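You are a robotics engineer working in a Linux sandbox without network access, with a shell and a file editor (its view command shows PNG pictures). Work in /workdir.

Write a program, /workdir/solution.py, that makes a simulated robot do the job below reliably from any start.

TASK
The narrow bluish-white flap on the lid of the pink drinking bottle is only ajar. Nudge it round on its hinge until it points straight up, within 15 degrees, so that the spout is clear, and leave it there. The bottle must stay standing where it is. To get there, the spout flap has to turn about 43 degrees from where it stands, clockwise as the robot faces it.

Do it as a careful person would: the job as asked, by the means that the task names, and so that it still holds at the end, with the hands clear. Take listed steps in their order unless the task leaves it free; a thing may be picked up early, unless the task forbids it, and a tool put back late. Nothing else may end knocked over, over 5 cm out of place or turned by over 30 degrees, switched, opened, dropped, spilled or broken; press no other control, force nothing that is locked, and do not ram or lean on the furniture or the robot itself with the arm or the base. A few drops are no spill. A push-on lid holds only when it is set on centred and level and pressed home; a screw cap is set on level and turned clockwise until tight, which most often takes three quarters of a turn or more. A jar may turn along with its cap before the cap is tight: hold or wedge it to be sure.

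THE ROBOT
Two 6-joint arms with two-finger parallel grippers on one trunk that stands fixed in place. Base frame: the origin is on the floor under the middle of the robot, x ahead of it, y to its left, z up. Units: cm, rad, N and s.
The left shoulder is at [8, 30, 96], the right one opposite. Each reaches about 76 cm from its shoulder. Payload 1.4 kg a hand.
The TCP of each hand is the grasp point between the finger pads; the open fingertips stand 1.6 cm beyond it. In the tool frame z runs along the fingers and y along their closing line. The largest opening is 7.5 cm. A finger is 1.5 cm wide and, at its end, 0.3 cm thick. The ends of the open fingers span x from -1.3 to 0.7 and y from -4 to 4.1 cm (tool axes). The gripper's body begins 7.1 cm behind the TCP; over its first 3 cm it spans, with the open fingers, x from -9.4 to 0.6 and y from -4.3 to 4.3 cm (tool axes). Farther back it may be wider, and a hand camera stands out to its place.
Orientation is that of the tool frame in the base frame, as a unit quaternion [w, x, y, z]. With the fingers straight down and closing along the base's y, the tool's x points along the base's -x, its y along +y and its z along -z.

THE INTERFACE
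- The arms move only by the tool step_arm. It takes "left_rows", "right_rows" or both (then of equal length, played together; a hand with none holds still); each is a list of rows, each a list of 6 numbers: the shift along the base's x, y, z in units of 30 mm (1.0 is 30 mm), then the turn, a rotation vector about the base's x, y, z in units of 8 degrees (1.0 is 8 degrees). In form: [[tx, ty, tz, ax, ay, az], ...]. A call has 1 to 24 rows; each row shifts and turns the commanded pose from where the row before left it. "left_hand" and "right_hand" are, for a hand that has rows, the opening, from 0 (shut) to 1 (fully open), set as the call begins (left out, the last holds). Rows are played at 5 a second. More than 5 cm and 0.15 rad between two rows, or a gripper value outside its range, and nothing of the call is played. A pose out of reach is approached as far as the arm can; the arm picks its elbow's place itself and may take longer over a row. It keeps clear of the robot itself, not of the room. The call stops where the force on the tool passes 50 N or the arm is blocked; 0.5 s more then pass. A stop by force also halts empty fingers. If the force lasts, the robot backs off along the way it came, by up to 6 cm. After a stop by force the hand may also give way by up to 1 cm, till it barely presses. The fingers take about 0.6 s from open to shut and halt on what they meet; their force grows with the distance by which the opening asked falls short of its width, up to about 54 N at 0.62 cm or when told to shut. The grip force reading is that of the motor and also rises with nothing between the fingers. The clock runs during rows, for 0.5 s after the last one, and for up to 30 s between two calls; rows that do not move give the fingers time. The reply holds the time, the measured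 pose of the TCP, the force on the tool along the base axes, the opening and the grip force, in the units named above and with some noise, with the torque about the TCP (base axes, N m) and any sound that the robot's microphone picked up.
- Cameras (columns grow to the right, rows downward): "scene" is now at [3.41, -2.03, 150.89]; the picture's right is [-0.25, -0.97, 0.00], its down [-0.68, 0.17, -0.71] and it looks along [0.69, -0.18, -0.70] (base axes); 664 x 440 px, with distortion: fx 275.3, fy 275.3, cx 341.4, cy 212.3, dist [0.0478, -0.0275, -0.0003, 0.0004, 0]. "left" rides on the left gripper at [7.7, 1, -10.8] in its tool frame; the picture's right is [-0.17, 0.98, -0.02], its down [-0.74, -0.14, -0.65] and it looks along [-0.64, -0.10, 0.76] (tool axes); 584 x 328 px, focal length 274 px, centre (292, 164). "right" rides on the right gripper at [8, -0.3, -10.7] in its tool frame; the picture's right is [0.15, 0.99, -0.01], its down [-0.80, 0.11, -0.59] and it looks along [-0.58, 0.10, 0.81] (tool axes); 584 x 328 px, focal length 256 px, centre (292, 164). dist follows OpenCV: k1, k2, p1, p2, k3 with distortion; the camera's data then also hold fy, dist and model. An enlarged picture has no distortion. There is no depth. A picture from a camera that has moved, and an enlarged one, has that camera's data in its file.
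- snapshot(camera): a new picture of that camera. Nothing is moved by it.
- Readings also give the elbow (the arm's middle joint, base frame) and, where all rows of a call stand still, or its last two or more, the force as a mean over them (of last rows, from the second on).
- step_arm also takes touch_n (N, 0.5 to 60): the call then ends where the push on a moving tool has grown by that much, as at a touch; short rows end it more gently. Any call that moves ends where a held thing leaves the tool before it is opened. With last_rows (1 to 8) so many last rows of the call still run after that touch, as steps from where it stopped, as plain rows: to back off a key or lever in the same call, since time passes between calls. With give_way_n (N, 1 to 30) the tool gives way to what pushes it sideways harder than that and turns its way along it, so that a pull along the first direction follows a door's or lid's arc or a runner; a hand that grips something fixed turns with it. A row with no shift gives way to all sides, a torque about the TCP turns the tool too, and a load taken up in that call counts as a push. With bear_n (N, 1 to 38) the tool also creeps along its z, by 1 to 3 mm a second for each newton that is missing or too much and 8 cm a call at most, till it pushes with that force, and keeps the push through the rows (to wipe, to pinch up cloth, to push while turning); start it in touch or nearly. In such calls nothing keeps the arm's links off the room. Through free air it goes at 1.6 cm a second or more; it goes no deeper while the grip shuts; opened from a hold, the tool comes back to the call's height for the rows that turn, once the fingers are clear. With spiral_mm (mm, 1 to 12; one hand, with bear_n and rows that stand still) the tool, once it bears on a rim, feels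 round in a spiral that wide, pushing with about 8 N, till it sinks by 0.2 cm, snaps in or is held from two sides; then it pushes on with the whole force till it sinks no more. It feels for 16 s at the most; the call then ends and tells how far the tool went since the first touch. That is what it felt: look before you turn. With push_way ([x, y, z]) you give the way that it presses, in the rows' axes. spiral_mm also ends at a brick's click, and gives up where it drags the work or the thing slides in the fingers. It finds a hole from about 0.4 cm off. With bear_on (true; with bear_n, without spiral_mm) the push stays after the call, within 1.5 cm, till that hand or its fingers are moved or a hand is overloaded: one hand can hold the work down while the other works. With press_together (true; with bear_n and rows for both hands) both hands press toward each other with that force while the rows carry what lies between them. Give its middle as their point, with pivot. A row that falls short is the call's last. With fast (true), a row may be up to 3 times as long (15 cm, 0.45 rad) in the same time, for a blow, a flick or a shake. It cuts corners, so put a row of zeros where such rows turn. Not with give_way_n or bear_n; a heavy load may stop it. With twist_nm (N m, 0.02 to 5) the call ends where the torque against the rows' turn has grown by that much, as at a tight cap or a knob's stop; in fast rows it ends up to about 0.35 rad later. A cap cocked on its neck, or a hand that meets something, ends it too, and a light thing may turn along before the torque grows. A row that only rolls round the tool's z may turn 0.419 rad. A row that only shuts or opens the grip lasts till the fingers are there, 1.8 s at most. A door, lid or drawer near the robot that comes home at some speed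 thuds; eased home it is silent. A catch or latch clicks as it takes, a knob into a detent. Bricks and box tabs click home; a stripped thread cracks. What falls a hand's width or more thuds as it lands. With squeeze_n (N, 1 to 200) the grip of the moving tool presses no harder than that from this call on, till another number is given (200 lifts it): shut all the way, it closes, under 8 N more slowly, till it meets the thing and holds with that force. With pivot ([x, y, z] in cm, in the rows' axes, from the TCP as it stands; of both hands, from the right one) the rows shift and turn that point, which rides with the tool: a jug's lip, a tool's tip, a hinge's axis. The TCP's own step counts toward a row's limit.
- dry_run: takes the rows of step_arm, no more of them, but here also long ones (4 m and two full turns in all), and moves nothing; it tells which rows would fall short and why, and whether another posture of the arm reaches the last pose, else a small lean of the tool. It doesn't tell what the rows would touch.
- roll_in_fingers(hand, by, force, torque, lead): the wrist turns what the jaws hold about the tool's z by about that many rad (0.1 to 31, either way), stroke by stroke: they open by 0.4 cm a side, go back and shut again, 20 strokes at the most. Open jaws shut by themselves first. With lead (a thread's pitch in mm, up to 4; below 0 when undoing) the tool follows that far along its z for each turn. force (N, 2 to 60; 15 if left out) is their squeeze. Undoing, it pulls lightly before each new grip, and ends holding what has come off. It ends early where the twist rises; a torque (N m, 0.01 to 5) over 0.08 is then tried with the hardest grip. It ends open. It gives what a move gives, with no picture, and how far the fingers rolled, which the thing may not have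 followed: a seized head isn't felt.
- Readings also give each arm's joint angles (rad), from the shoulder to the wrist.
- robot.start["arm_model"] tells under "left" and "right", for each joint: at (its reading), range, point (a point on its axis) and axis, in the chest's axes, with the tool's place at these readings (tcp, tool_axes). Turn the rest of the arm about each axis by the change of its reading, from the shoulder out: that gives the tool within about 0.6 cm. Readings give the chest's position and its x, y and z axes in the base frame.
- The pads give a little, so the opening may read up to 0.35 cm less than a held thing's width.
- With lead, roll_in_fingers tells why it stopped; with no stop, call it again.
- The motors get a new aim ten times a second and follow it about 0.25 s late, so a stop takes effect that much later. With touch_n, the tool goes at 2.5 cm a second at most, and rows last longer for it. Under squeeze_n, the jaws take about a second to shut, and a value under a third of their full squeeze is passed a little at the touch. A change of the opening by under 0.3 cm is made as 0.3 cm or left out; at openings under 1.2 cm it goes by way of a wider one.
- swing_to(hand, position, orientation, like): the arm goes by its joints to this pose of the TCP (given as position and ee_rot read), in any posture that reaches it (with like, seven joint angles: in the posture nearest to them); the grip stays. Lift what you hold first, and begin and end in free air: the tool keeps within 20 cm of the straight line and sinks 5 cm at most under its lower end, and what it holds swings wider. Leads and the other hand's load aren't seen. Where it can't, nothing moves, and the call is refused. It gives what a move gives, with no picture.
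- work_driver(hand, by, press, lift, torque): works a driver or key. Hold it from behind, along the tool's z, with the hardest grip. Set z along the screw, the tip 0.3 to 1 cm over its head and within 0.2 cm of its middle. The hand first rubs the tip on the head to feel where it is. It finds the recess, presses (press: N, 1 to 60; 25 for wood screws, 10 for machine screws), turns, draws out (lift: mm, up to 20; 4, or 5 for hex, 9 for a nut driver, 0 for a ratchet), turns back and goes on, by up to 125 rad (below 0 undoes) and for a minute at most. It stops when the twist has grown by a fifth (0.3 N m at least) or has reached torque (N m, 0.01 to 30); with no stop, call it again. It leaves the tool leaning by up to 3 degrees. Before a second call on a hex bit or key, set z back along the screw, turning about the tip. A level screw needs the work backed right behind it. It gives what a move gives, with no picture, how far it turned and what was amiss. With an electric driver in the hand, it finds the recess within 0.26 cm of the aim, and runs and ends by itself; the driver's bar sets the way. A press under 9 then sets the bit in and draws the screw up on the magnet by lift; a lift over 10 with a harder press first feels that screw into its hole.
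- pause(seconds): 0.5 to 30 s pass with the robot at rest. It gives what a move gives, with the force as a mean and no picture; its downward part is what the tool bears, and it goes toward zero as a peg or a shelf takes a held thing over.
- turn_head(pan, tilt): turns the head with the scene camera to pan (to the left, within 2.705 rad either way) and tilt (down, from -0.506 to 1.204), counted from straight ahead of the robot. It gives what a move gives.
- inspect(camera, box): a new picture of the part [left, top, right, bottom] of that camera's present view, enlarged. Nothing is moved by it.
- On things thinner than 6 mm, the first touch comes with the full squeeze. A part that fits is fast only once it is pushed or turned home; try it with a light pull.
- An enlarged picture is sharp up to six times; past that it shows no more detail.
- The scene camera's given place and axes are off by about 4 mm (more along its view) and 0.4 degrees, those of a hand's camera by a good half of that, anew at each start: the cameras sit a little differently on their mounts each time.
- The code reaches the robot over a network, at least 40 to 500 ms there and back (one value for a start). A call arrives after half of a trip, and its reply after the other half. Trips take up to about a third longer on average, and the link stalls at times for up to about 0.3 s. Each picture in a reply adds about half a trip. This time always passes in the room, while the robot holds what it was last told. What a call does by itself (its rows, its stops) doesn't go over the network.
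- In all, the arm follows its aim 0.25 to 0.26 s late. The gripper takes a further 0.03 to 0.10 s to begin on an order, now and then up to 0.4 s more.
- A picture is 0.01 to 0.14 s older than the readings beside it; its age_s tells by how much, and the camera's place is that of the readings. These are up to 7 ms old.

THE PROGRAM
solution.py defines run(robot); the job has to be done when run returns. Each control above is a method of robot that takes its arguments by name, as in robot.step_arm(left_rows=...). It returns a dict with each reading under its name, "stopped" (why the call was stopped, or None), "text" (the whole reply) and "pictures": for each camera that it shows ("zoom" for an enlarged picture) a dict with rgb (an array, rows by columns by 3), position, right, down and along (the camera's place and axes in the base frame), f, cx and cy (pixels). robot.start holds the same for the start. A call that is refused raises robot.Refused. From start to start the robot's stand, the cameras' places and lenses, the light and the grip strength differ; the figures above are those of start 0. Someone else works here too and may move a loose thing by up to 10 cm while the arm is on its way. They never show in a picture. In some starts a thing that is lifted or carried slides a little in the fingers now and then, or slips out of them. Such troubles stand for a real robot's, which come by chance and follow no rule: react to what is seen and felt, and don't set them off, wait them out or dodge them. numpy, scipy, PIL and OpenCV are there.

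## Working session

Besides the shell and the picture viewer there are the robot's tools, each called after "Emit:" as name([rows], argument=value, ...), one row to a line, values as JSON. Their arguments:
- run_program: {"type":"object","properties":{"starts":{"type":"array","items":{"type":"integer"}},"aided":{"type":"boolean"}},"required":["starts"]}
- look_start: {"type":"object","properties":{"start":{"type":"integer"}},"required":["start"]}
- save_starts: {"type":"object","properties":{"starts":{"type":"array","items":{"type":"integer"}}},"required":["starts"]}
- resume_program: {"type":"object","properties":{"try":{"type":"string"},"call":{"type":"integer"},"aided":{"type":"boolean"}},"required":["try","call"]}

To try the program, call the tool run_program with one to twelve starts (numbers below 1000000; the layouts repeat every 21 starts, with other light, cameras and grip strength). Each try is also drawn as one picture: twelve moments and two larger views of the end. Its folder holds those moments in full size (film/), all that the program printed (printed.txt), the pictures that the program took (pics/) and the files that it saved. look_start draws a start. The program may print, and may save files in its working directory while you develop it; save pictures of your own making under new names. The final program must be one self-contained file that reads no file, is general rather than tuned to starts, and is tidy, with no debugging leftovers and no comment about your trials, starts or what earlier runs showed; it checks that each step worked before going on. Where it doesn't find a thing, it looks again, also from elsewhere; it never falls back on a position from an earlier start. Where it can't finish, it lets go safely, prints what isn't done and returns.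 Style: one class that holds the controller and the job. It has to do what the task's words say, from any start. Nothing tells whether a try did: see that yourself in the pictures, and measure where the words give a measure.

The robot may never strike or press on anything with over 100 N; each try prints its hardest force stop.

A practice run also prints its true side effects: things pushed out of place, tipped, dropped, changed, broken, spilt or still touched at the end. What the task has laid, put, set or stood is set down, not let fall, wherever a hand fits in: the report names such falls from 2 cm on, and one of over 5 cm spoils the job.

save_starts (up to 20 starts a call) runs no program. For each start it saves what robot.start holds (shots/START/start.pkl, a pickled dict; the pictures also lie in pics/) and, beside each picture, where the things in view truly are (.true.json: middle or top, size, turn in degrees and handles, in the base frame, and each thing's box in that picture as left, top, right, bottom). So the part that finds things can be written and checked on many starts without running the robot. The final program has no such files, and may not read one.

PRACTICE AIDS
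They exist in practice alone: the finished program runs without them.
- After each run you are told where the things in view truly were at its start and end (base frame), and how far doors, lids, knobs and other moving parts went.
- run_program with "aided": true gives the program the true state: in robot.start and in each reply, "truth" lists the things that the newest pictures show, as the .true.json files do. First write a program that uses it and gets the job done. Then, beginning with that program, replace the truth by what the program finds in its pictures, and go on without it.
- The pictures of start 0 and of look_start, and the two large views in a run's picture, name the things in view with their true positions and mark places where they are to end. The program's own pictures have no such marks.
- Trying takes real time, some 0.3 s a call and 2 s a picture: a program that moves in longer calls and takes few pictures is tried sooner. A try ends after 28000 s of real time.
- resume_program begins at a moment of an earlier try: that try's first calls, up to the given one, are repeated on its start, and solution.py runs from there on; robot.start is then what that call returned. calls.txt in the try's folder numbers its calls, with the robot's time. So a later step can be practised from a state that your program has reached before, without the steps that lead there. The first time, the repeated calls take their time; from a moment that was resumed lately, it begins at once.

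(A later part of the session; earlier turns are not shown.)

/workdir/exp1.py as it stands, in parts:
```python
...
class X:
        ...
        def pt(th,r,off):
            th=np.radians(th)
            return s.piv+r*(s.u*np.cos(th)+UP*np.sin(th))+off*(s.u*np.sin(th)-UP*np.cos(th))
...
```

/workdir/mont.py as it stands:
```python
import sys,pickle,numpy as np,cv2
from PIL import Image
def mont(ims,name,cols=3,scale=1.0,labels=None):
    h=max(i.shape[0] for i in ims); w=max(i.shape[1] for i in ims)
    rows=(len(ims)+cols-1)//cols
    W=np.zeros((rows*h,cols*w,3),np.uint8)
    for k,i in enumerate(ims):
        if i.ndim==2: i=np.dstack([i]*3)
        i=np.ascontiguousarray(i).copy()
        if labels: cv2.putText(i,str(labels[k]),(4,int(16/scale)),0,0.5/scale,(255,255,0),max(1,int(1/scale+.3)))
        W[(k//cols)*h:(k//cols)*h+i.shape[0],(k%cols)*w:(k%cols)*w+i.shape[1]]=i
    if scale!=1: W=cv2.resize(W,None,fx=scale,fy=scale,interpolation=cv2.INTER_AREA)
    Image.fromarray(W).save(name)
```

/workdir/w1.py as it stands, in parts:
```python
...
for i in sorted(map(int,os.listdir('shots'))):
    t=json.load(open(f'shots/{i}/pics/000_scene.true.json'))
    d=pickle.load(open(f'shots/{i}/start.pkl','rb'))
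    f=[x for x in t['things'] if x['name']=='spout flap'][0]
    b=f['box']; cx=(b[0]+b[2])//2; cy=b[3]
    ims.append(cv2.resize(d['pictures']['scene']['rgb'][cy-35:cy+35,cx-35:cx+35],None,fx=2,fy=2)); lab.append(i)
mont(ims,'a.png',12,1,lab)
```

View /workdir/a.png

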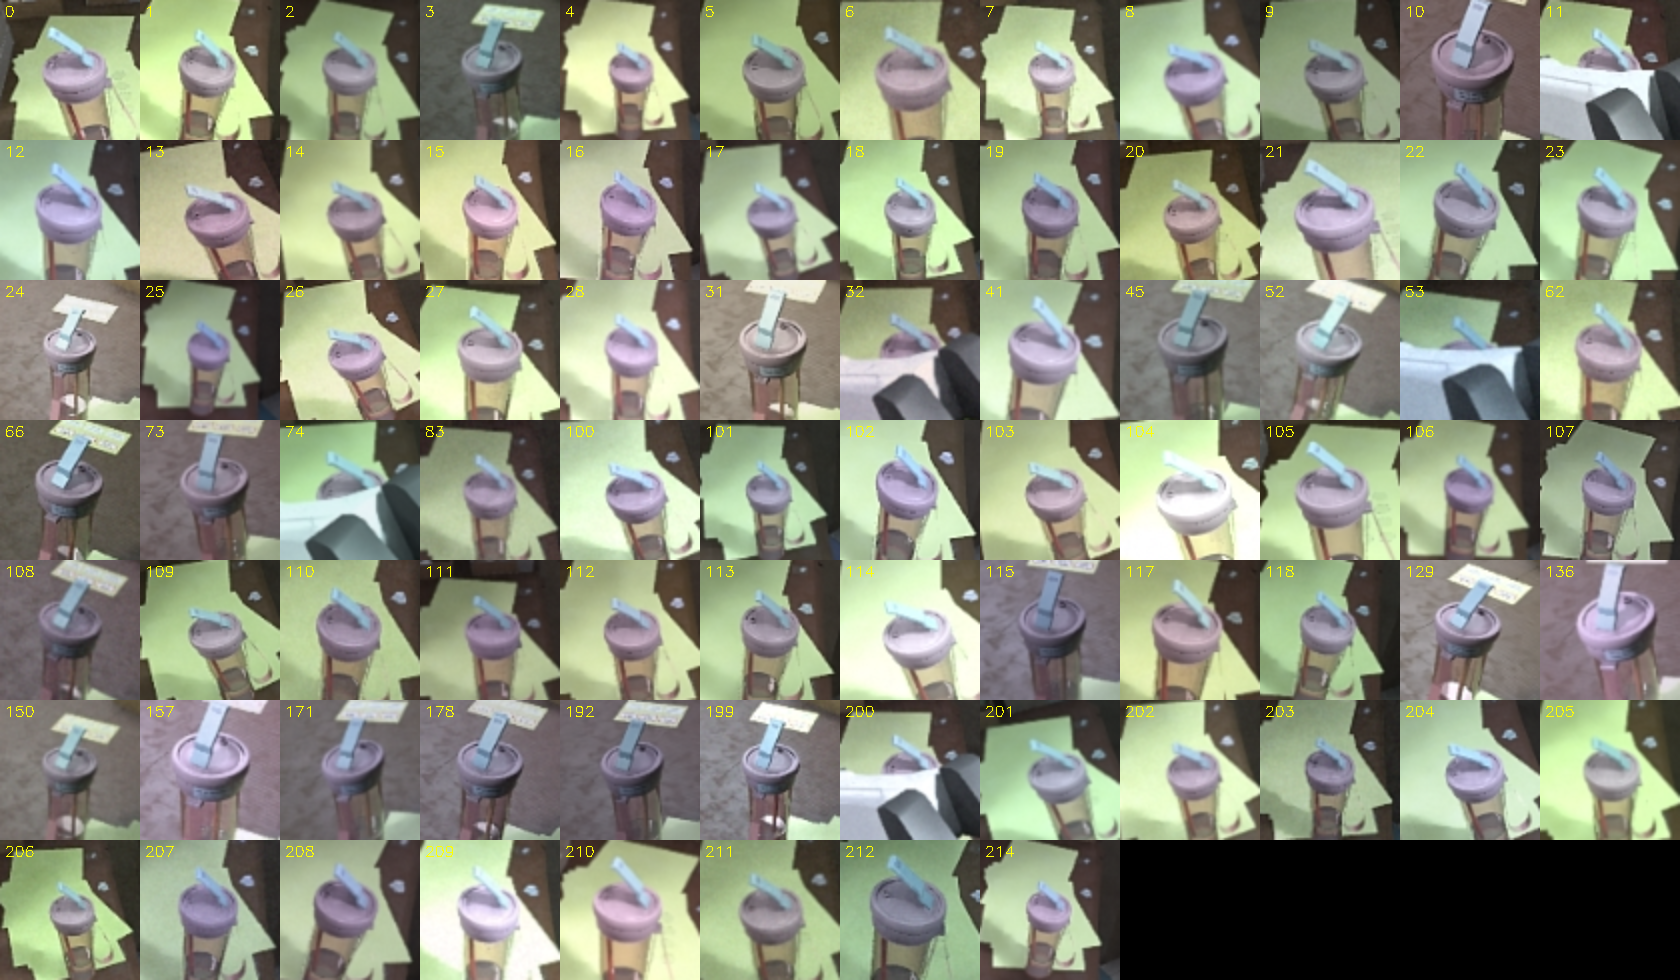

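```bash
cd /workdir; cat > vis.py <<'EOF'
import cv2, numpy as np
from scipy.spatial.transform import Rotation as Rot
UP = np.array([0.0, 0.0, 1.0])
RING = np.array([(4.45, 0.0), (4.68, -0.6), (4.68, -1.55), (4.55, -1.7)])
SKIRT = np.array([(4.25, -1.7), (4.2, -3.9), (4.05, -4.3)])
RIM_INSIDE = 3.85
HINGE = np.array([-2.72, 0.0, -0.15])
FLAP_UNDER = np.array([(-0.05, -0.15), (1.9, -0.15), (2.5, 0.38), (6.9, 0.38), (7.65, 0.08)])
FLAP_OVER = np.array([(-0.05, 0.15), (1.75, 0.15), (2.35, 0.88), (7.3, 0.88), (7.75, 0.58)])
FLAP_HALF_WIDTH = 1.0
def unit(v): return v / np.linalg.norm(v, axis=-1, keepdims=True)
def turn(v): return Rot.from_rotvec(v).as_matrix()
class V:
    unit=staticmethod(unit)
    @staticmethod
    def project(cam, points):
        d = points - cam["position"]
        depth = np.maximum(d @ cam["along"], 1e-3)
        x, y = d @ cam["right"] / depth, d @ cam["down"] / depth
        if cam.get("dist") is not None:
            k1, k2, p1, p2, k3 = cam["dist"]
            r2 = np.minimum(x * x + y * y, 2.5)
            k = 1 + r2 * (k1 + r2 * (k2 + r2 * k3))
            x, y = x * k + 2 * p1 * x * y + p2 * (r2 + 2 * x * x), y * k + p1 * (r2 + 2 * y * y) + 2 * p2 * x * y
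        return np.stack([cam["cx"] - 0.5 + cam["f"] * x, cam["cy"] - 0.5 + cam.get("fy", cam["f"]) * y], -1)
    @staticmethod
    def sample(image, uv):
        flat = uv.reshape(-1, uv.shape[-2], 2).astype(np.float32)
        got = cv2.remap(image, flat, None, cv2.INTER_LINEAR)
        return got.reshape(uv.shape[:-1] + image.shape[2:])
    def level_view(self, picture, target, per_cm, half):
        ray = target - picture["position"]
        along = unit(ray); right = unit(np.cross(along, UP)); down = np.cross(along, right)
        nx, ny = int(half[0] * per_cm), int(half[1] * per_cm)
        view = dict(position=picture["position"], right=right, down=down, along=along, f=per_cm * np.linalg.norm(ray), cx=nx + 0.5, cy=ny + 0.5, per_cm=per_cm)
        gx, gy = np.meshgrid(np.arange(-nx, nx + 1), np.arange(-ny, ny + 1))
        uv = self.project(picture, target + (gx[..., None] * right + gy[..., None] * down) / per_cm)
        rgb = cv2.GaussianBlur(picture["rgb"].astype(np.float32), (0, 0), max(0.4, 0.5 * picture["f"] / view["f"]))
        rgb = cv2.GaussianBlur(self.sample(rgb, uv), (0, 0), 0.6)
        seen = self.sample(picture.get("free", np.ones(picture["rgb"].shape[:2], np.float32)), uv) > 0.99
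        seen = cv2.erode(seen.astype(np.uint8), np.ones((7, 7), np.uint8)).astype(np.float32)
        r, g, b = np.moveaxis(np.log(rgb + 40), -1, 0)
        tone = np.dstack([(r + g + b) / 3, 2.5 * (r - g), 1.5 * (b - (r + g) / 2)])
        dx, dy = (cv2.Sobel(tone, -1, *o, scale=1 / 8) * seen[..., None] for o in ((1, 0), (0, 1)))
        power = (dx * dx + dy * dy).sum(-1)
        floor = max(0.008 ** 2, 3 * np.quantile(power[seen > 0], 0.4)) if seen.any() else 1
        field = np.dstack([(dx * dx - dy * dy).sum(-1), 2 * (dx * dy).sum(-1)]) / (power + floor)[..., None]
        view.update(rgb=rgb, tone=tone, seen=seen, dx=dx, dy=dy, field=field.astype(np.float32), floor=floor)
        return view
    @staticmethod
    def place(pose, local):
        return pose["centre"] + pose["size"] * local @ pose["axes"].T
    @staticmethod
    def flap_points(profile, across, angle):
        c, s = np.cos(angle), np.sin(angle)
        r, n = profile[..., 0], profile[..., 1]
        return HINGE + np.stack([r * c - n * s, across + 0 * r, r * s + n * c], -1)
    @staticmethod
    def circles(profile, n=48):
        a = np.arange(n) * 2 * np.pi / n
        return np.array([np.c_[r * np.cos(a), r * np.sin(a), np.full(n, z)] for r, z in profile])
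    def solids(self, pose):
        lid = [self.circles(p).reshape(-1, 3) for p in (RING, SKIRT)]
        flap = []
        if pose.get("angle") is not None:
            for i in range(len(FLAP_OVER) - 1):
                quad = np.r_[FLAP_UNDER[i:i + 2], FLAP_OVER[i:i + 2]]
                flap.append(np.concatenate([self.flap_points(quad, w, pose["angle"]) for w in (-FLAP_HALF_WIDTH, FLAP_HALF_WIDTH)]))
        return lid, flap
    def silhouette(self, view, pose, solids, spacing):
        mask = np.zeros(view["seen"].shape, np.uint8)
        points, normals = [], []
        for solid in solids:
            uv = self.project(view, self.place(pose, solid))
            hull = cv2.convexHull(uv.astype(np.float32), returnPoints=False)[:, 0]
            cv2.fillConvexPoly(mask, np.round(uv[hull] * 16).astype(np.int32), 1, shift=4)
            hull = np.r_[hull, hull[0]]
            sides = np.diff(uv[hull], axis=0)
            run = np.r_[0, np.cumsum(np.linalg.norm(sides, axis=1))]
            at = np.arange(0.5, run[-1], spacing * view["per_cm"])
            points.append(np.column_stack([np.interp(at, run, solid[hull, k]) for k in range(3)]))
            normals.append(unit(sides[np.searchsorted(run, at) - 1])[:, ::-1] * [1, -1])
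        return np.concatenate(points), np.concatenate(normals), mask.astype(np.float32)
    def outline(self, view, pose, inner=False, spacing=0.25):
        """-> local points, normals, kind (0 lid, 1 flap, 2 inner)"""
        lid, flap = self.solids(pose)
        eye = (view["position"] - pose["centre"]) @ pose["axes"] / pose["size"]
        def covered(mask, p, n, out):
            return self.sample(mask, self.project(view, self.place(pose, p)) + n * out) > 0.5
        rp, rn, rm = self.silhouette(view, pose, lid[:1], spacing)
        sp, sn, sm = self.silhouette(view, pose, lid[1:], spacing)
        keep = ~covered(rm, sp, sn, 1.0) & (sp[:, 2] < -1.75)
        P, N, K = [rp, sp[keep]], [rn, sn[keep]], [2 * covered(sm, rp, rn, 1.5), np.where(sp[keep, 2] < -4.2, 2, 0)]
        if inner and eye[2] > 0.2 * np.linalg.norm(eye):
            for ring in self.circles([(RIM_INSIDE, 0), RING[0]], 96):
                uv = self.project(view, self.place(pose, ring))
                n = unit(np.roll(uv, 1, 0) - np.roll(uv, -1, 0))[:, ::-1] * [1, -1]
                keep = (ring @ eye > 0) | (ring[0, 0] < 4)
                P.append(ring[keep]); N.append(n[keep]); K.append(np.full(keep.sum(), 2))
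        P, N, K = map(np.concatenate, (P, N, K))
        if flap:
            fp, fn, fm = self.silhouette(view, pose, flap, spacing * 0.7)
            keep = ~covered(fm, fp, fn, 1.5) & (fp[:, 2] > 0.15)
            if eye[2] < 0:
                keep &= ~covered(cv2.dilate(rm, None), fp, fn, 0)
            free = ~covered(cv2.dilate(fm, None), P, N, 0)
            P, N, K = np.r_[P[free], fp[keep]], np.r_[N[free], fn[keep]], np.r_[K[free], np.ones(keep.sum(), int)]
        return P, N, K
    def spot_lids(self, picture, guess, slack, ratios, count=3):
        """best places of a lid near guess"""
        size = guess["size"]
        view = self.level_view(picture, guess["centre"], 4.0 / size, np.array(slack) + 8 * size)
        field = cv2.GaussianBlur(view["field"], (0, 0), 0.6)
        mid = np.array([view["cx"], view["cy"]]) - 0.5
        k = 32
        maps = []
        for ratio in ratios:
            pose = dict(guess, size=size * ratio)
            P, N, K = self.outline(view, pose, inner=True)
            uv = np.round(self.project(view, self.place(pose, P)) - mid + k).astype(int).clip(0, 2 * k)
            stencil = np.zeros((2 * k + 1, 2 * k + 1, 2), np.float32)
            w = np.where(K == 2, 0.5, 1.0)
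            np.add.at(stencil, (uv[:, 1], uv[:, 0]), self.doubled(N) * (w / w.sum())[:, None])
            maps.append(cv2.matchTemplate(field, stencil, cv2.TM_CCORR))
        best, which = np.max(maps, 0), np.argmax(maps, 0)
        found = []
        for _ in range(count):
            _, score, _, (x, y) = cv2.minMaxLoc(best)
            off = (np.array([x, y]) + k - mid) / view["per_cm"]
            ray = guess["centre"] + off[0] * view["right"] + off[1] * view["down"] - view["position"]
            found.append(dict(guess, centre=view["position"] + ray / ratios[which[y, x]], score=score))
            cv2.circle(best, (x, y), 6, -1.0, -1)
        return found
    @staticmethod
    def doubled(n):
        return np.stack([n[..., 0] ** 2 - n[..., 1] ** 2, 2 * n[..., 0] * n[..., 1]], -1)
    def spot_flap(self, view, pose, yaws, angles, count=3):
        t = np.array([0.8, 1.4, 2.8, 3.4, 4.0, 4.6, 5.2, 5.8, 6.4, 6.9])
        corners = [(np.c_[t, np.interp(t, *side.T)], w) for side in (FLAP_UNDER, FLAP_OVER) for w in (-FLAP_HALF_WIDTH, FLAP_HALF_WIDTH)]
        local = np.array([[self.flap_points(p, w, a) for p, w in corners] for a in angles])
        ahead = local + np.array([[np.cos(a), 0, np.sin(a)] for a in angles])[:, None, None] * 0.1
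        field = cv2.GaussianBlur(view["field"], (0, 0), 0.1 * view["per_cm"])
        scores = []
        for yaw in yaws:
            trial = dict(pose, axes=pose["axes"] @ turn(UP * yaw))
            uv = self.project(view, self.place(trial, local))
            way = unit(self.project(view, self.place(trial, ahead)) - uv)
            n = way[:, 0, :, ::-1] * [1, -1]
            side = (uv * n[:, None]).sum(-1)
            rims = [np.take_along_axis(uv, pick(side, 1)[:, None, :, None], 1)[:, 0] for pick in (np.argmin, np.argmax)]
            edge = sum((self.sample(field, rim) * self.doubled(n)).sum(-1).mean(1) for rim in rims) / 2
            red = view["tone"][..., 1].copy()
            inside = sum(self.sample(red, rims[0] * k + rims[1] * (1 - k)) for k in (0.3, 0.7)) / 2
            gap = 0.3 * view["per_cm"]
            outside = (self.sample(red, rims[0] - n * gap) + self.sample(red, rims[1] + n * gap)) / 2
            scores.append(edge + 0.15 * np.tanh((outside - inside) / 0.1).mean(1))
        scores = np.array(scores)
        found = []
        for _ in range(count):
            i, j = np.unravel_index(scores.argmax(), scores.shape)
            found.append(dict(pose, axes=pose["axes"] @ turn(UP * yaws[i]), angle=angles[j]))
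            scores[np.ix_(np.cos(yaws - yaws[i]) > np.cos(0.3), abs(angles - angles[j]) < 0.2)] = -9
        return found
    def nudged(self, pose, step):
        new = dict(pose, centre=pose["centre"] + step[:3], axes=turn(step[3:6]) @ pose["axes"])
        if pose.get("angle") is not None:
            new["angle"] = pose["angle"] + step[6]
        return new
    def refine(self, view, pose, prior, loose, reaches=(0.6, 0.45, 0.3, 0.2, 0.15, 0.12, 0.12)):
        """loose: sd of tilt, yaw, angle about prior"""
        per_cm = view["per_cm"] * pose["size"]
        for reach in reaches:
            P, N, K = self.outline(view, pose)
            W = self.place(pose, P)
            uv = self.project(view, W)
            offs = np.arange(-1.6 * reach * per_cm, 1.6 * reach * per_cm + 0.01, 0.25)
            at = uv[:, None] + offs[None, :, None] * N[:, None]
            dx, dy = self.sample(view["dx"], at), self.sample(view["dy"], at)
            across = np.linalg.norm(dx * N[:, None, :1] + dy * N[:, None, 1:], axis=-1)
            along = np.linalg.norm(dx * N[:, None, 1:] - dy * N[:, None, :1], axis=-1)
            peak = np.zeros_like(across, bool)
            peak[:, 1:-1] = (across[:, 1:-1] >= across[:, :-2]) & (across[:, 1:-1] > across[:, 2:])
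            strength = np.maximum(across - 1.5 * along, 0) * peak
            j = (np.sqrt(strength) * np.exp(-0.5 * (offs / (reach * per_cm)) ** 2)).argmax(1)
            got = strength[np.arange(len(j)), j]
            seen = self.sample(view["seen"], uv) > 0.9
            trust = got ** 2 / (got ** 2 + 0.5 * view["floor"]) * seen
            miss = offs[j] / per_cm
            hinge = self.place(pose, HINGE)
            moves = [np.broadcast_to(e, W.shape) for e in np.eye(3)] + [np.cross(e, W - pose["centre"]) for e in np.eye(3)]
            moves.append(np.cross(-pose["axes"][:, 1], W - hinge) * (K == 1)[:, None])
            J = np.column_stack([((self.project(view, W + 1e-3 * m) - uv) * N).sum(1) for m in moves]) / (1e-3 * per_cm)
            off = np.r_[np.zeros(3), Rot.from_matrix(prior["axes"] @ pose["axes"].T).as_rotvec(), 0]
            if prior.get("angle") is not None and pose.get("angle") is not None:
                off[6] = prior["angle"] - pose["angle"]
            pull = 1 / np.array([10, 10, 10, loose[0], loose[0], loose[1], loose[2]]) ** 2
            step = np.zeros(7)
            for _ in range(4):
                w = trust * np.where(K == 2, 0.3, 1.0) / (1 + ((miss - J @ step) / (0.4 * reach)) ** 2) / (0.15 + reach / 2) ** 2
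                step = np.linalg.solve(J.T @ (J * w[:, None]) + np.diag(pull), J.T @ (w * miss) + pull * off)
            pose = self.nudged(pose, step)
        good = trust * np.exp(-0.5 * ((miss - J @ step) / 0.08) ** 2)
        for name, kind in (("lid", 0), ("flap", 1)):
            pose[name + "_fit"] = good[K == kind].sum() / max(1, (seen & (K == kind)).sum(), 0.5 * (K == kind).sum())
        pose['dbg'] = (P, N, K, miss - J @ step, trust)
        return pose
    def close_view(self, picture, pose):
        return self.level_view(picture, pose["centre"] + UP * pose["size"], 14 / pose["size"], np.array([9.5, 9.5]) * pose["size"])
    def draw(self, picture, pose):
        view = self.close_view(picture, pose)
        P, N, K = self.outline(view, pose)
        im = cv2.resize(view['rgb'].clip(0, 255).astype(np.uint8), None, fx=1.5, fy=1.5)
        for (x, y), k in zip(self.project(view, self.place(pose, P)), K):
            x, y = int(round((x + .5) * 1.5 - .5)), int(round((y + .5) * 1.5 - .5))
            if 0 <= x < im.shape[1] and 0 <= y < im.shape[0]: cv2.circle(im, (x, y), 1, [(0, 0, 255), (255, 0, 0), (255, 255, 0)][k], -1)
        return im
EOF
cat > t1.py <<'EOF'
from vis import *
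from mont import *
import time
v=V()
np.set_printoptions(precision=2,suppress=True,linewidth=200)
def truth(e):
    f=[t for t in e['truth'] if t['name']=='spout flap']
    if not f: return None
    f=f[0]
    ax=np.array(f['axis']);ax[2]=0;ax=unit(ax);u=np.cross(UP,ax)
    s=np.linalg.norm(np.array(f['handles'][0])-f['pivot'])/7.46
    A=np.c_[u,np.cross(UP,u),UP]
    return dict(centre=np.array(f['pivot'])-s*A@HINGE,axes=A,size=s,angle=np.radians(f['now']))
def load(n):
    L=pickle.load(open(f'runs/{n}/log.pkl','rb'))
    if 'scene' in L[0]: L=[dict(e,pic=e['hand'],cam=e['h']) for e in L]
    return L
if __name__=='__main__':
  ims=[];lab=[]
  for n in sys.argv[1:]:
    for e in load(n):
        if e['tag'] in('wide','wide0','sin','spushed'): continue
        T=truth(e)
        if T is None: continue
        pic=e['pic']; hand=e['cam']!='scene'
        c=v.spot_lids(pic,T,(5,5),[.92,.96,1,1.04,1.08],2)
        fits=[v.refine(v.close_view(pic,p),p,T,(0.1 if hand else .01,.1,.03 if hand else .2)) for p in c]
        p=max(fits,key=lambda p:p['lid_fit']+p['flap_fit'])
        E=T['axes']@p['axes'].T
        tcp=np.array(e['st'][e['cam']+'_position']) if hand else p['centre']
        err=T['centre']+E@(tcp-p['centre'])-tcp
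        print(n[4:],e['tag'],'sc %.2f fit %.2f %.2f'%(p['score'],p['lid_fit'],p['flap_fit']),'true-read',err,np.degrees(Rot.from_matrix(E).as_rotvec()).round(1),'dang %.1f'%np.degrees(p['angle']-T['angle']))
        ims.append(v.draw(pic,p)); lab.append(n[9:]+e['tag'])
  mont(ims[:24],'a.png',6,0.75,lab)
EOF
time python3 t1.py 007_start6 007_start11 007_start3 005_start0
```

```text
start6 s0 sc 0.64 fit 0.76 0.77 true-read [0.25 0.1  0.51] [ 0.1 -0.   1.3] dang -0.2
start6 far sc 0.69 fit 0.68 0.74 true-read [ 1.81 -1.36 -1.96] [-2.2  4.5  3. ] dang 0.1
start6 pre sc 0.44 fit 0.77 0.85 true-read [ 2.06  0.45 -2.44] [-1.3  6.2  4.8] dang -0.9
start6 prez sc 0.44 fit 0.80 0.86 true-read [ 2.04  0.47 -2.44] [-1.4  6.1  4.4] dang -0.7
start6 in sc 0.41 fit 0.59 0.76 true-read [ 0.71  0.95 -2.78] [4.9 1.9 5.4] dang -0.0
start6 pushed sc 0.40 fit 0.53 0.75 true-read [ 0.76  0.68 -3.11] [-5.6  0.5  4. ] dang 0.5
start6 post sc 0.60 fit 0.79 0.78 true-read [ 1.78  0.09 -2.54] [-2.   5.3  3.8] dang -0.2
start6 far1 sc 0.61 fit 0.82 0.80 true-read [ 0.49  1.   -1.66] [-2.   5.8 -3.2] dang -0.0
start6 s1 sc 0.60 fit 0.81 0.73 true-read [-0.15  0.14  0.82] [ 0.1 -0.1 -3.3] dang -0.4
start11 s0 sc 0.62 fit 0.81 0.75 true-read [ 0.49 -0.96  0.7 ] [ 0.  -0.1  1.3] dang 0.5
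start11 far sc 0.67 fit 0.76 0.81 true-read [ 0.6  -0.11 -1.62] [0.1 3.7 1.5] dang 0.2
start11 pre sc 0.19 fit 0.77 0.58 true-read [ 1.08  0.25 -1.18] [-0.6  4.2  1. ] dang 0.2
start11 prez sc 0.19 fit 0.77 0.57 true-read [ 1.16  0.24 -1.21] [-0.8  4.1  0.9] dang 0.1
start11 in sc 0.35 fit 0.86 0.87 true-read [ 0.84  0.67 -1.21] [0.4 4.2 3.4] dang 0.3
start11 pushed sc 0.56 fit 0.80 0.73 true-read [ 1.06  0.48 -1.45] [0.6 3.9 4. ] dang 0.4
start11 post sc 0.53 fit 0.85 0.81 true-read [ 0.72 -0.09 -1.33] [-0.3  4.1  2.3] dang -0.0
start11 far1 sc 0.67 fit 0.86 0.84 true-read [ 0.22 -0.24 -1.38] [0.8 4.  2.4] dang -0.2
start11 s1 sc 0.65 fit 0.78 0.86 true-read [ 0.04 -0.65  1.16] [-0.  -0.2  1.3] dang -0.1
start3 s0 sc 0.71 fit 0.82 0.86 true-read [ 0.11 -0.17  1.08] [ 0.1 -0.1  2.6] dang 4.0
start3 far sc 0.69 fit 0.72 0.69 true-read [-0.07  0.16  0.1 ] [ 1.6 -0.2 -1.4] dang 0.4
start3 pre sc 0.57 fit 0.69 0.74 true-read [-0.01 -0.43  0.27] [ 2.9 -0.6  1.6] dang 0.5
start3 prez sc 0.57 fit 0.67 0.73 true-read [ 0.06 -0.5   0.28] [ 3.1 -0.3  2.1] dang 0.3
start3 in sc 0.40 fit 0.76 0.73 true-read [-0.08  0.01  0.32] [ 2.4  0.  -0.1] dang 0.4
start3 pushed sc 0.53 fit 0.69 0.74 true-read [ 0.24 -0.32  0.21] [ 1.5  0.2 -0.4] dang 0.8
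start3 post sc 0.63 fit 0.72 0.68 true-read [0.08 0.44 0.38] [ 2.2  0.  -4.4] dang 0.8
start3 far1 sc 0.70 fit 0.80 0.85 true-read [-0.41  0.74 -0.03] [ 1.4 -0.1 -3.2] dang -0.2
start3 s1 sc 0.66 fit 0.70 0.68 true-read [-0.42 -0.12  1.42] [-0.  -0.2  3.1] dang -2.3
start0 far sc 0.80 fit 0.78 0.41 true-read [0.31 0.21 1.06] [-1.3 -0.5 -0.1] dang 0.3
start0 mid sc 0.74 fit 0.83 0.57 true-read [0.19 0.68 1.22] [-0.7  0.7 -2.4] dang -0.3
start0 near sc 0.56 fit 0.88 0.67 true-read [-0.05  0.32  1.07] [-1.  -0.  -2.5] dang 0.1
start0 near closed sc 0.56 fit 0.90 0.69 true-read [-0.05  0.35  1.07] [-1.1 -0.1 -2.7] dang 0.1
start0 pre sc 0.37 fit 0.45 0.74 true-read [ 0.45 -0.46  1.18] [-2.4 -2.  -1.4] dang -0.3
start0 in sc 0.42 fit 0.84 0.56 true-read [-0.13  0.03  1.1 ] [-2.2 -0.5 -1.7] dang 0.1
start0 push47 sc 0.36 fit 0.83 0.52 true-read [-0.99  0.94  0.64] [-2.9 -0.5  0.7] dang -0.1
start0 push57 sc 0.28 fit 0.65 0.52 true-read [-0.56  0.59  0.96] [-3.4 -2.2 -3.5] dang 0.2
start0 push68 sc 0.22 fit 0.00 0.67 true-read [ 0.39 -0.56  1.16] [-0.6 -0.6 -2. ] dang 0.0
start0 push79 sc 0.21 fit 0.00 0.71 true-read [-0.09 -0.17  0.98] [-1.4 -0.8 -3.6] dang 0.1
start0 push90 sc 0.20 fit 0.00 0.77 true-read [-0.17 -0.15  0.94] [-1.4 -0.7 -3.1] dang 0.1
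start0 off sc 0.32 fit 0.65 0.68 true-read [-0.1 -0.7  0.9] [-0.7  0.2 -2.7] dang 0.1
start0 out sc 0.20 fit 0.00 0.93 true-read [ 2.   -1.58  2.2 ] [-1.2  0.1 -0. ] dang 0.1
real	0m5.834s
user	0m5.413s
sys	0m0.446s
```

View /workdir/a.png

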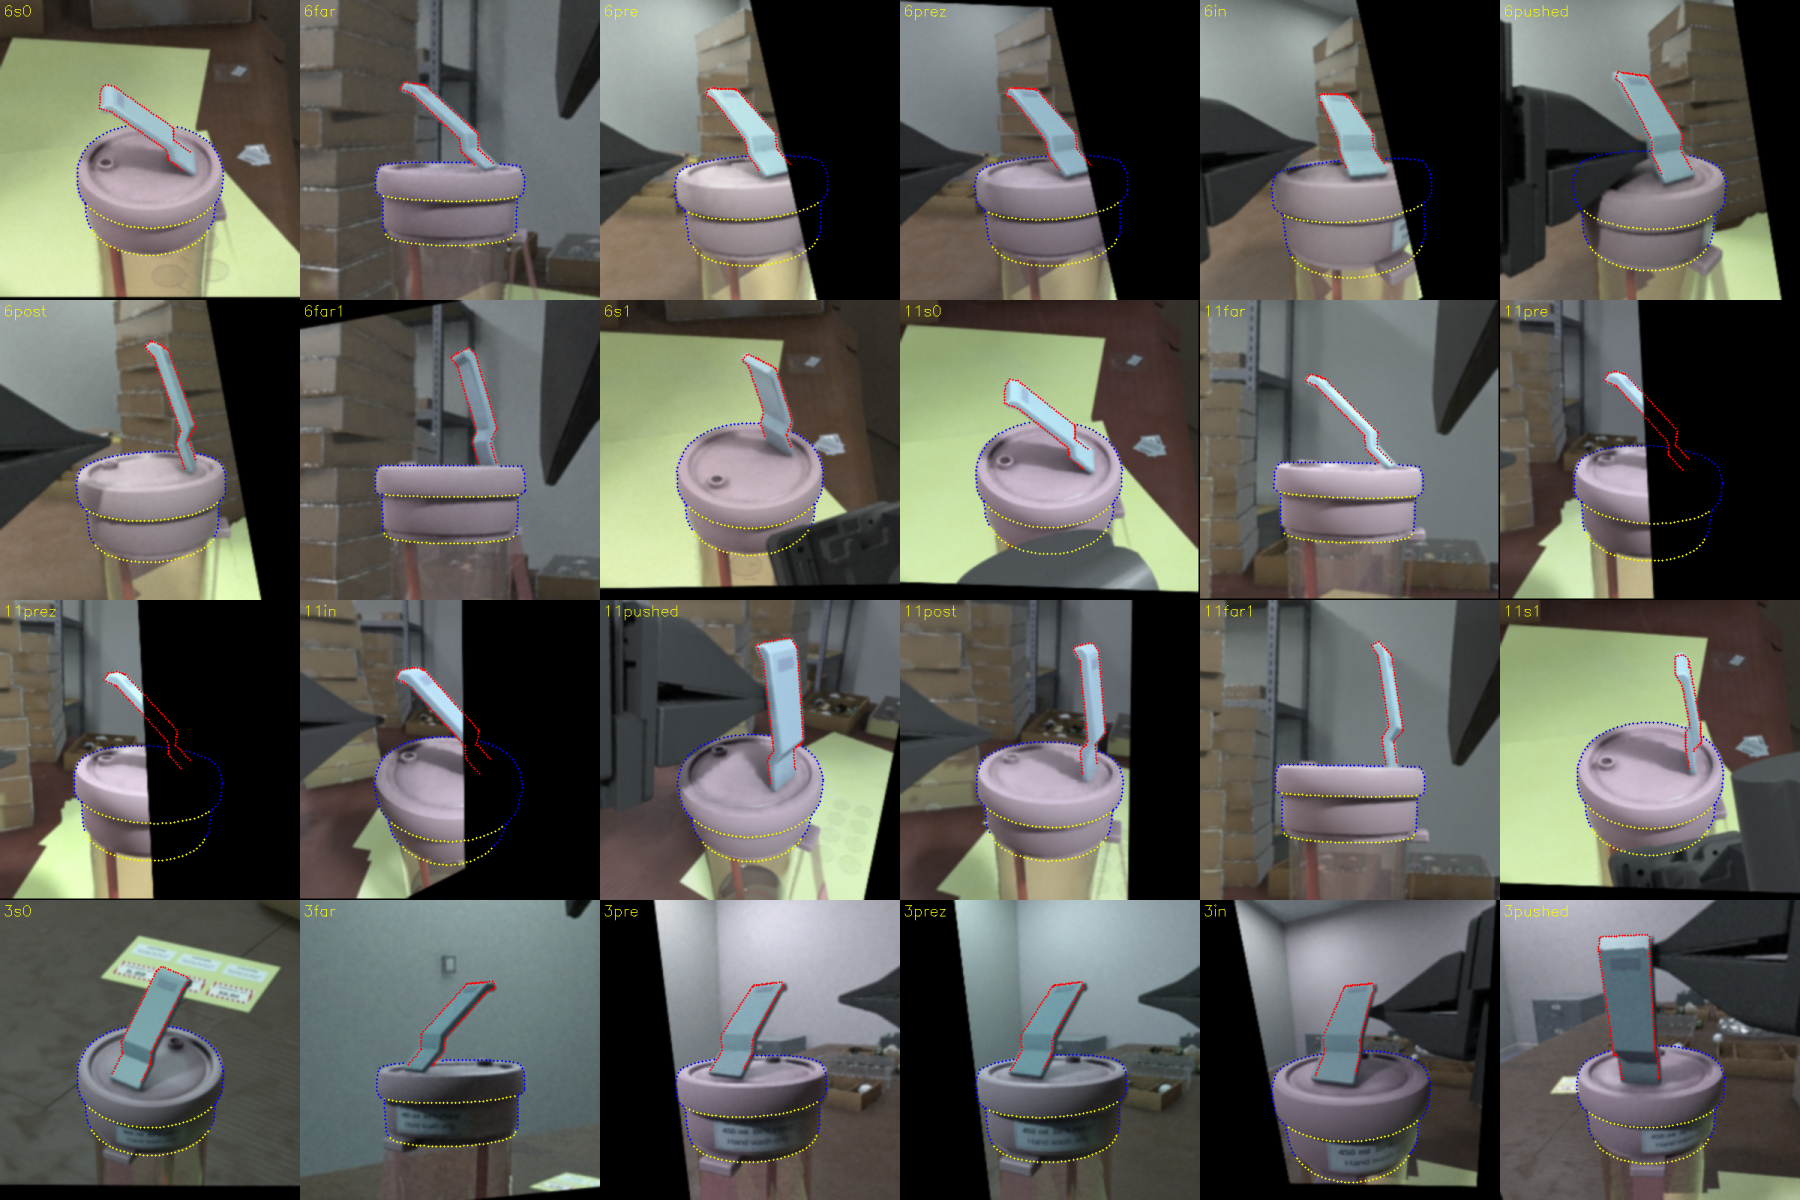

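```bash
cd /workdir; cat > t2.py <<'EOF'
from t1 import *
import json,os
def search(pic):
    pan=np.arctan2(pic['along'][1],pic['along'][0]); out=[]
    for az in pan+np.radians(np.arange(-40,41,20)):
        for el in np.radians([22,34,46,58]):
            ray=np.array([np.cos(az)*np.cos(el),np.sin(az)*np.cos(el),-np.sin(el)])
            g=dict(centre=pic['position']+ray*82,axes=np.eye(3),size=0.925)
            out+=v.spot_lids(pic,g,(15,9.5),0.72*1.06**np.arange(11),3)
    out.sort(key=lambda p:-p['score']); keep=[]
    for p in out:
        if all(unit(p['centre']-pic['position'])@unit(q['centre']-pic['position'])<np.cos(0.04) for q in keep): keep.append(p)
    return keep
res=[]
for i in sorted(map(int,os.listdir('shots'))):
    if i%21==11: continue
    t=json.load(open(f'shots/{i}/pics/000_scene.true.json'))
    pic=pickle.load(open(f'shots/{i}/start.pkl','rb'))['pictures']['scene']
    T=truth(dict(truth=t['things']))
    c=search(pic)
    ok=[unit(p['centre']-pic['position'])@unit(T['centre']-pic['position'])>np.cos(0.035) for p in c]
    r=ok.index(True) if any(ok) else -1
    res.append('%d:r%d %.2f/%.2f'%(i,r,c[r]['score'],c[ok.index(False)]['score']))
print(' | '.join(res))
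EOF
time python3 t2.py
```

```text
0:r0 0.51/0.48 | 1:r0 0.68/0.49 | 2:r0 0.65/0.47 | 3:r1 0.47/0.57 | 4:r0 0.64/0.47 | 5:r0 0.65/0.45 | 6:r0 0.52/0.45 | 7:r0 0.58/0.47 | 8:r0 0.66/0.47 | 9:r0 0.58/0.50 | 10:r0 0.56/0.44 | 12:r0 0.65/0.52 | 13:r0 0.53/0.43 | 14:r0 0.66/0.46 | 15:r0 0.62/0.46 | 16:r0 0.62/0.51 | 17:r0 0.64/0.47 | 18:r0 0.65/0.47 | 19:r0 0.66/0.47 | 20:r0 0.60/0.49 | 21:r0 0.51/0.47 | 22:r0 0.65/0.55 | 23:r0 0.57/0.54 | 24:r2 0.45/0.57 | 25:r0 0.67/0.47 | 26:r0 0.59/0.43 | 27:r1 0.51/0.53 | 28:r0 0.62/0.47 | 31:r0 0.48/0.47 | 41:r0 0.55/0.47 | 45:r2 0.43/0.55 | 52:r0 0.45/0.44 | 62:r0 0.48/0.48 | 66:r0 0.46/0.43 | 73:r1 0.49/0.62 | 83:r0 0.55/0.49 | 100:r0 0.59/0.49 | 101:r0 0.66/0.51 | 102:r0 0.65/0.48 | 103:r0 0.61/0.45 | 104:r1 0.48/0.53 | 105:r0 0.54/0.46 | 106:r0 0.67/0.52 | 107:r0 0.55/0.51 | 108:r1 0.35/0.38 | 109:r0 0.62/0.43 | 110:r0 0.62/0.45 | 111:r0 0.51/0.49 | 112:r0 0.65/0.49 | 113:r0 0.66/0.47 | 114:r0 0.55/0.46 | 115:r1 0.48/0.60 | 117:r0 0.55/0.49 | 118:r0 0.63/0.50 | 129:r0 0.51/0.43 | 136:r1 0.55/0.56 | 150:r1 0.42/0.47 | 157:r0 0.51/0.43 | 171:r1 0.46/0.56 | 178:r0 0.49/0.40 | 192:r1 0.47/0.59 | 199:r0 0.47/0.43 | 201:r0 0.57/0.52 | 202:r0 0.63/0.44 | 203:r0 0.56/0.49 | 204:r0 0.62/0.46 | 205:r0 0.66/0.59 | 206:r0 0.62/0.43 | 207:r0 0.59/0.39 | 208:r0 0.65/0.51 | 209:r0 0.53/0.50 | 210:r0 0.56/0.50 | 211:r0 0.59/0.40 | 212:r0 0.58/0.50 | 214:r0 0.66/0.50
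real	1m7.304s
user	1m2.613s
sys	0m2.949s
```

```bash
cd /workdir; grep '^t' runs/007_start3/log.txt | grep right | sed 's/F \[[^]]*\] None//' | cut -c1-170
```

```text
t 1.2 right cmd [ 39.69 -29.8   95.41] err [-0.14  0.1  -0.56] [-0.  1.  0.]  [0.007, 0.438, 0.0, 1.417, 1.306, 1.564, -0.003]
t 4.1 right cmd [ 38. -30. 101.] err [ 0.2  -0.07  0.65] [ 0.1 -0.7  0.1]  [-0.007, -0.597, 0.0, 2.487, 0.119, 1.564, -0.002]
t 8.8 right cmd [ 51.07 -12.79 108.49] err [-0.08 -0.14 -0.03] [ 0.3 -1.  -0.4]  [0.386, 0.037, 0.0, 1.768, 0.201, 1.648, 0.037]
t 12.6 right cmd [ 66.08 -12.75 104.9 ] err [-0.08 -0.15  0.06] [-0.6  0.1  0.7]  [0.23, 0.578, 0.0, 1.778, -0.782, 1.656, 1.562]
t 14.2 right cmd [ 71.03 -12.08 104.9 ] err [-0.03  0.18  0.54] [ 0.1 -1.1  0.2]  [0.229, 0.752, 0.0, 1.48, -0.681, 1.662, 1.569]
t 16.5 right cmd [ 75.   -11.55 104.9 ] err [0.06 0.1  0.05] [ 0.4 -0.  -0.2]  [0.223, 0.915, 0.0, 1.187, -0.532, 1.663, 1.578]
t 17.9 right cmd [ 78.96 -11.01 104.9 ] err [0.01 0.1  0.1 ] [ 0.2 -0.  -0.3]  [0.216, 1.131, 0.0, 0.771, -0.333, 1.658, 1.574]
t 20.1 right cmd [ 77.74  -9.97 105.5 ] err [ 0.44 -0.36 -1.72] [-0.   1.4 -0. ]  [0.229, 1.093, 0.0, 0.869, -0.367, 1.667, 1.576]
t 22.7 right cmd [ 76.89  -9.24 106.75] err [ 0.06  0.1  -0.09] [0.2 0.1 0.1]  [0.253, 1.018, 0.0, 0.918, -0.363, 1.688, 1.574]
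t 24.6 right cmd [ 75.77  -8.28 107.68] err [-0.   -0.06 -0.02] [-0.5  0.3  0.1]  [0.272, 0.955, 0.0, 0.991, -0.37, 1.709, 1.564]
t 26.4 right cmd [ 74.47  -7.17 108.2 ] err [ 0.01 -0.04 -0.22] [-0.6  0.5 -0.1]  [0.3, 0.902, 0.0, 1.072, -0.393, 1.738, 1.564]
t 28.1 right cmd [ 73.21  -6.09 108.26] err [0.01 0.06 0.07] [-0.1 -0.1 -0.3]  [0.328, 0.864, 0.0, 1.141, -0.436, 1.768, 1.567]
t 30.0 right cmd [ 74.58  -7.26 108.26] err [-0.65  0.22  2.18] [ 0.7 -2.3  0.1]  [0.304, 0.873, 0.0, 1.082, -0.426, 1.74, 1.571]
t 31.8 right cmd [ 65.66  -8.46 108.26] err [ 0.53 -0.13 -1.67] [-0.2  1.7  0.4]  [0.321, 0.581, 0.0, 1.669, -0.649, 1.752, 1.576]
t 35.5 right cmd [ 56.51 -13.29 104.73] err [-0.09 -0.12 -0.14] [0.7 1.2 0.8]  [0.312, 0.248, 0.0, 1.653, 0.136, 1.553, 0.012]
```

```bash
cd /workdir; cat > t3.py <<'EOF'
from t1 import *
import re
def fk(m,q):
    R=np.eye(3); t=np.zeros(3); ax=[];pt=[]
    for j in (0,1,3,4,5,6):
        a=R@m['axis'][j]; p=R@m['point'][j]+t; ax.append(a); pt.append(p)
        Q=turn(a*(q[j]-m['at'][j])); R=Q@R; t=Q@(t-p)+p
    P=R@m['tcp']+t
    J=np.array([np.r_[np.cross(a,P-p),a] for a,p in zip(ax,pt)]).T
    return P+[0,0,96],R@np.array(m['tool_axes']).T,J
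for n in (3,6,11):
    st=pickle.load(open(f'shots/{n}/start.pkl','rb')); m=st['arm_model']['right']; q0=np.array(st['right_joint angles'])
    dp=np.zeros(3); Rc=None; I=[0,1,3,4,5,6]
    Rm0=fk(m,q0)[1]; Rc=Rm0
    for l in open(f'runs/007_start{n}/log.txt'):
        if not l.startswith('t') or 'right' not in l: continue
        A=[np.array([float(x) for x in re.split('[ ,]+',g.strip())]) for g in re.findall(r'\[([^]]*)\]',l)]
        q=A[4]; p,R,J=fk(m,q); dp-=A[1]
        Rt=turn(-np.radians(A[2]))@R; Rc=Rt@Rm0.T@Rc; Rm0=R
        qc=q.copy()
        for _ in range(8):
            p1,R1,J=fk(m,qc); qc[I]+=np.linalg.solve(J,np.r_[p+dp-p1,Rot.from_matrix(Rc@R1.T).as_rotvec()])
        print(n,'fkerr',(p-A[0]-A[1]).round(1),'dq',(1000*(q-q0)[I]).astype(int),'lag',(1000*(qc-q)[I]).round().astype(int)); q0=q
EOF
python3 t3.py
```

```text
3 fkerr [-0.  0.  0.] dq [   4  -30 -210  261    0    0] lag [ -3 -12  -8   3   0  -3]
3 fkerr [-0.  -0.1  0. ] dq [  -14 -1035  1070 -1187     0     1] lag [  1  -6  10 -10   3  -1]
3 fkerr [-0. -0. -0.] dq [ 393  634 -719   82   83   39] lag [  1   9 -17  21  -3  -2]
3 fkerr [ 0.  0. -0.] dq [-156  540   10 -983    8 1525] lag [  5  11  -4 -14   4   6]
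3 fkerr [-0.  0.  0.] dq [  -1  174 -298  100    6    6] lag [ 2 11 -3  4  5  8]
3 fkerr [-0.  0. -0.] dq [  -6  163 -292  149    1    9] lag [-1  8  1  4 -2  1]
3 fkerr [ 0.  -0.1  0. ] dq [  -7  215 -416  199   -5   -4] lag [ -4   7   4   2 -10  -2]
3 fkerr [-0.  0. -0.] dq [ 13 -38  97 -33   9   2] lag [  4 -25  22  -7  -2  -7]
3 fkerr [0. 0. 0.] dq [ 23 -74  49   4  20  -2] lag [  3 -28  23  -6  -1 -12]
3 fkerr [ 0. -0.  0.] dq [ 19 -63  72  -7  21 -10] lag [  5 -24  21 -15   3  -5]
3 fkerr [-0.  0.  0.] dq [ 27 -52  81 -23  28   0] lag [  5 -22  19 -25   1   2]
3 fkerr [ 0.  0. -0.] dq [ 28 -38  68 -42  30   2] lag [  3 -21  19 -25  -6   4]
3 fkerr [ 0.  -0.  -0.1] dq [-24   9 -58  10 -28   4] lag [ -4  14   2  -1 -11   5]
3 fkerr [-0.  0.  0.] dq [  17 -292  587 -223   12    5] lag [  4 -15  12 -12   4  -1]
3 fkerr [-0.  0.  0.] dq [   -9  -332   -16   785  -199 -1564] lag [ 10 -17   2  -1  14  -4]
6 fkerr [0.  0.1 0. ] dq [   0  -33 -207  254   -2    0] lag [  1 -10 -13   7   0   1]
6 fkerr [-0.  0. -0.] dq [    1 -1025  1060 -1164     4     3] lag [  2 -10  11 -17   2   1]
6 fkerr [0. 0. 0.] dq [ 423  712 -688  -52   74   35] lag [  4  10 -14  16  -8  -2]
6 fkerr [-0.  0. -0.] dq [   21   519   -31  -891  -145 -1601] lag [ -2   8 -12  -2  -1  -6]
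6 fkerr [-0. -0.  0.] dq [  -7  167 -301   95  -18   -5] lag [  0  11 -15  21   0  -3]
6 fkerr [-0.   0.1 -0. ] dq [   5  158 -301  158    0    1] lag [  5  18 -17  20   6   1]
6 fkerr [-0.   0.1  0.1] dq [   7  224 -454  188    7   -3] lag [  8  34 -24  55  13   9]
6 fkerr [-0.  0.  0.] dq [ -4 -28  63 -34  -1   2] lag [-9 11 17 81 -4 12]
6 fkerr [-0. -0. -0.] dq [-33 -51  62  36 -34  -2] lag [-9  8 16 84 -3 14]
6 fkerr [-0.   0.1  0.1] dq [-18 -47  66   3 -18   2] lag [-7  5  8 69  1 17]
6 fkerr [-0.   0.   0.1] dq [-23 -32  48   0 -19   8] lag [-4 -7  8 39  0 10]
6 fkerr [-0.  0.  0.] dq [-22 -30  56 -22 -22   2] lag [ -3 -20   2  15  -1   2]
6 fkerr [-0.   0.  -0.1] dq [ 24   2 -58   7  24  -2] lag [  4   8 -22  15   5  -3]
6 fkerr [-0.  0. -0.] dq [ -14 -327  646 -299   -8    0] lag [ -3 -23   5   4  -7  -8]
6 fkerr [-0.  -0.   0.1] dq [  31 -386  100  733  217 1563] lag [ -4 -12 -17  11 -11   6]
11 fkerr [0. 0. 0.] dq [   1  -33 -205  254    0    0] lag [  0  -8 -17   9   0   1]
11 fkerr [-0. -0.  0.] dq [   -5 -1026  1056 -1166   -10     1] lag [  5  -5  11 -16   7   3]
11 fkerr [-0. -0.  0.] dq [-302  -58  -32   91   99   37] lag [ -5   5 -19  11   6  10]
11 fkerr [ 0. -0.  0.] dq [  393   749  -148  -761   645 -1398] lag [  5  12  -4 -23   7  -9]
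11 fkerr [-0. -0.  0.] dq [ -74  155 -153  -25  -56  -44] lag [ -5   6  -6  -9 -13  -5]
11 fkerr [-0.  -0.   0.1] dq [ -73  100 -140   13  -81  -20] lag [ -3   8 -12  16  -7   1]
11 fkerr [-0.  -0.   0.1] dq [ -50  110 -170   75  -46   -3] lag [-5 10 -9  4 -6 -8]
11 fkerr [ 0. -0.  0.] dq [-33  -7  18   2 -34 -18] lag [ -4 -17  12 -12  -2  -7]
11 fkerr [-0. -0. -0.] dq [-24 -64  23   9 -15  -6] lag [ -3 -15  16 -11  -6  -7]
11 fkerr [-0. -0. -0.] dq [-22 -28  26   5 -32 -10] lag [ -3 -15   9  -2  -2  -1]
11 fkerr [0. 0. 0.] dq [-28 -29  16   5 -28  -4] lag [ -2 -15   9   2   1  -1]
11 fkerr [ 0. -0.  0.] dq [-32 -23  30   2 -30  -7] lag [ -1 -12   4   0   5  -1]
11 fkerr [-0. -0. -0.] dq [ 35   4 -28  11  36   2] lag [  5  13 -10   0  11   7]
11 fkerr [-0. -0.  0.] dq [ 127 -223  297  -31  127   42] lag [  5 -13  17 -14   9   6]
11 fkerr [ 0.   0.  -0.1] dq [-277 -576  227  531 -524 1450] lag [ -3 -10   7  10  -2  12]
```

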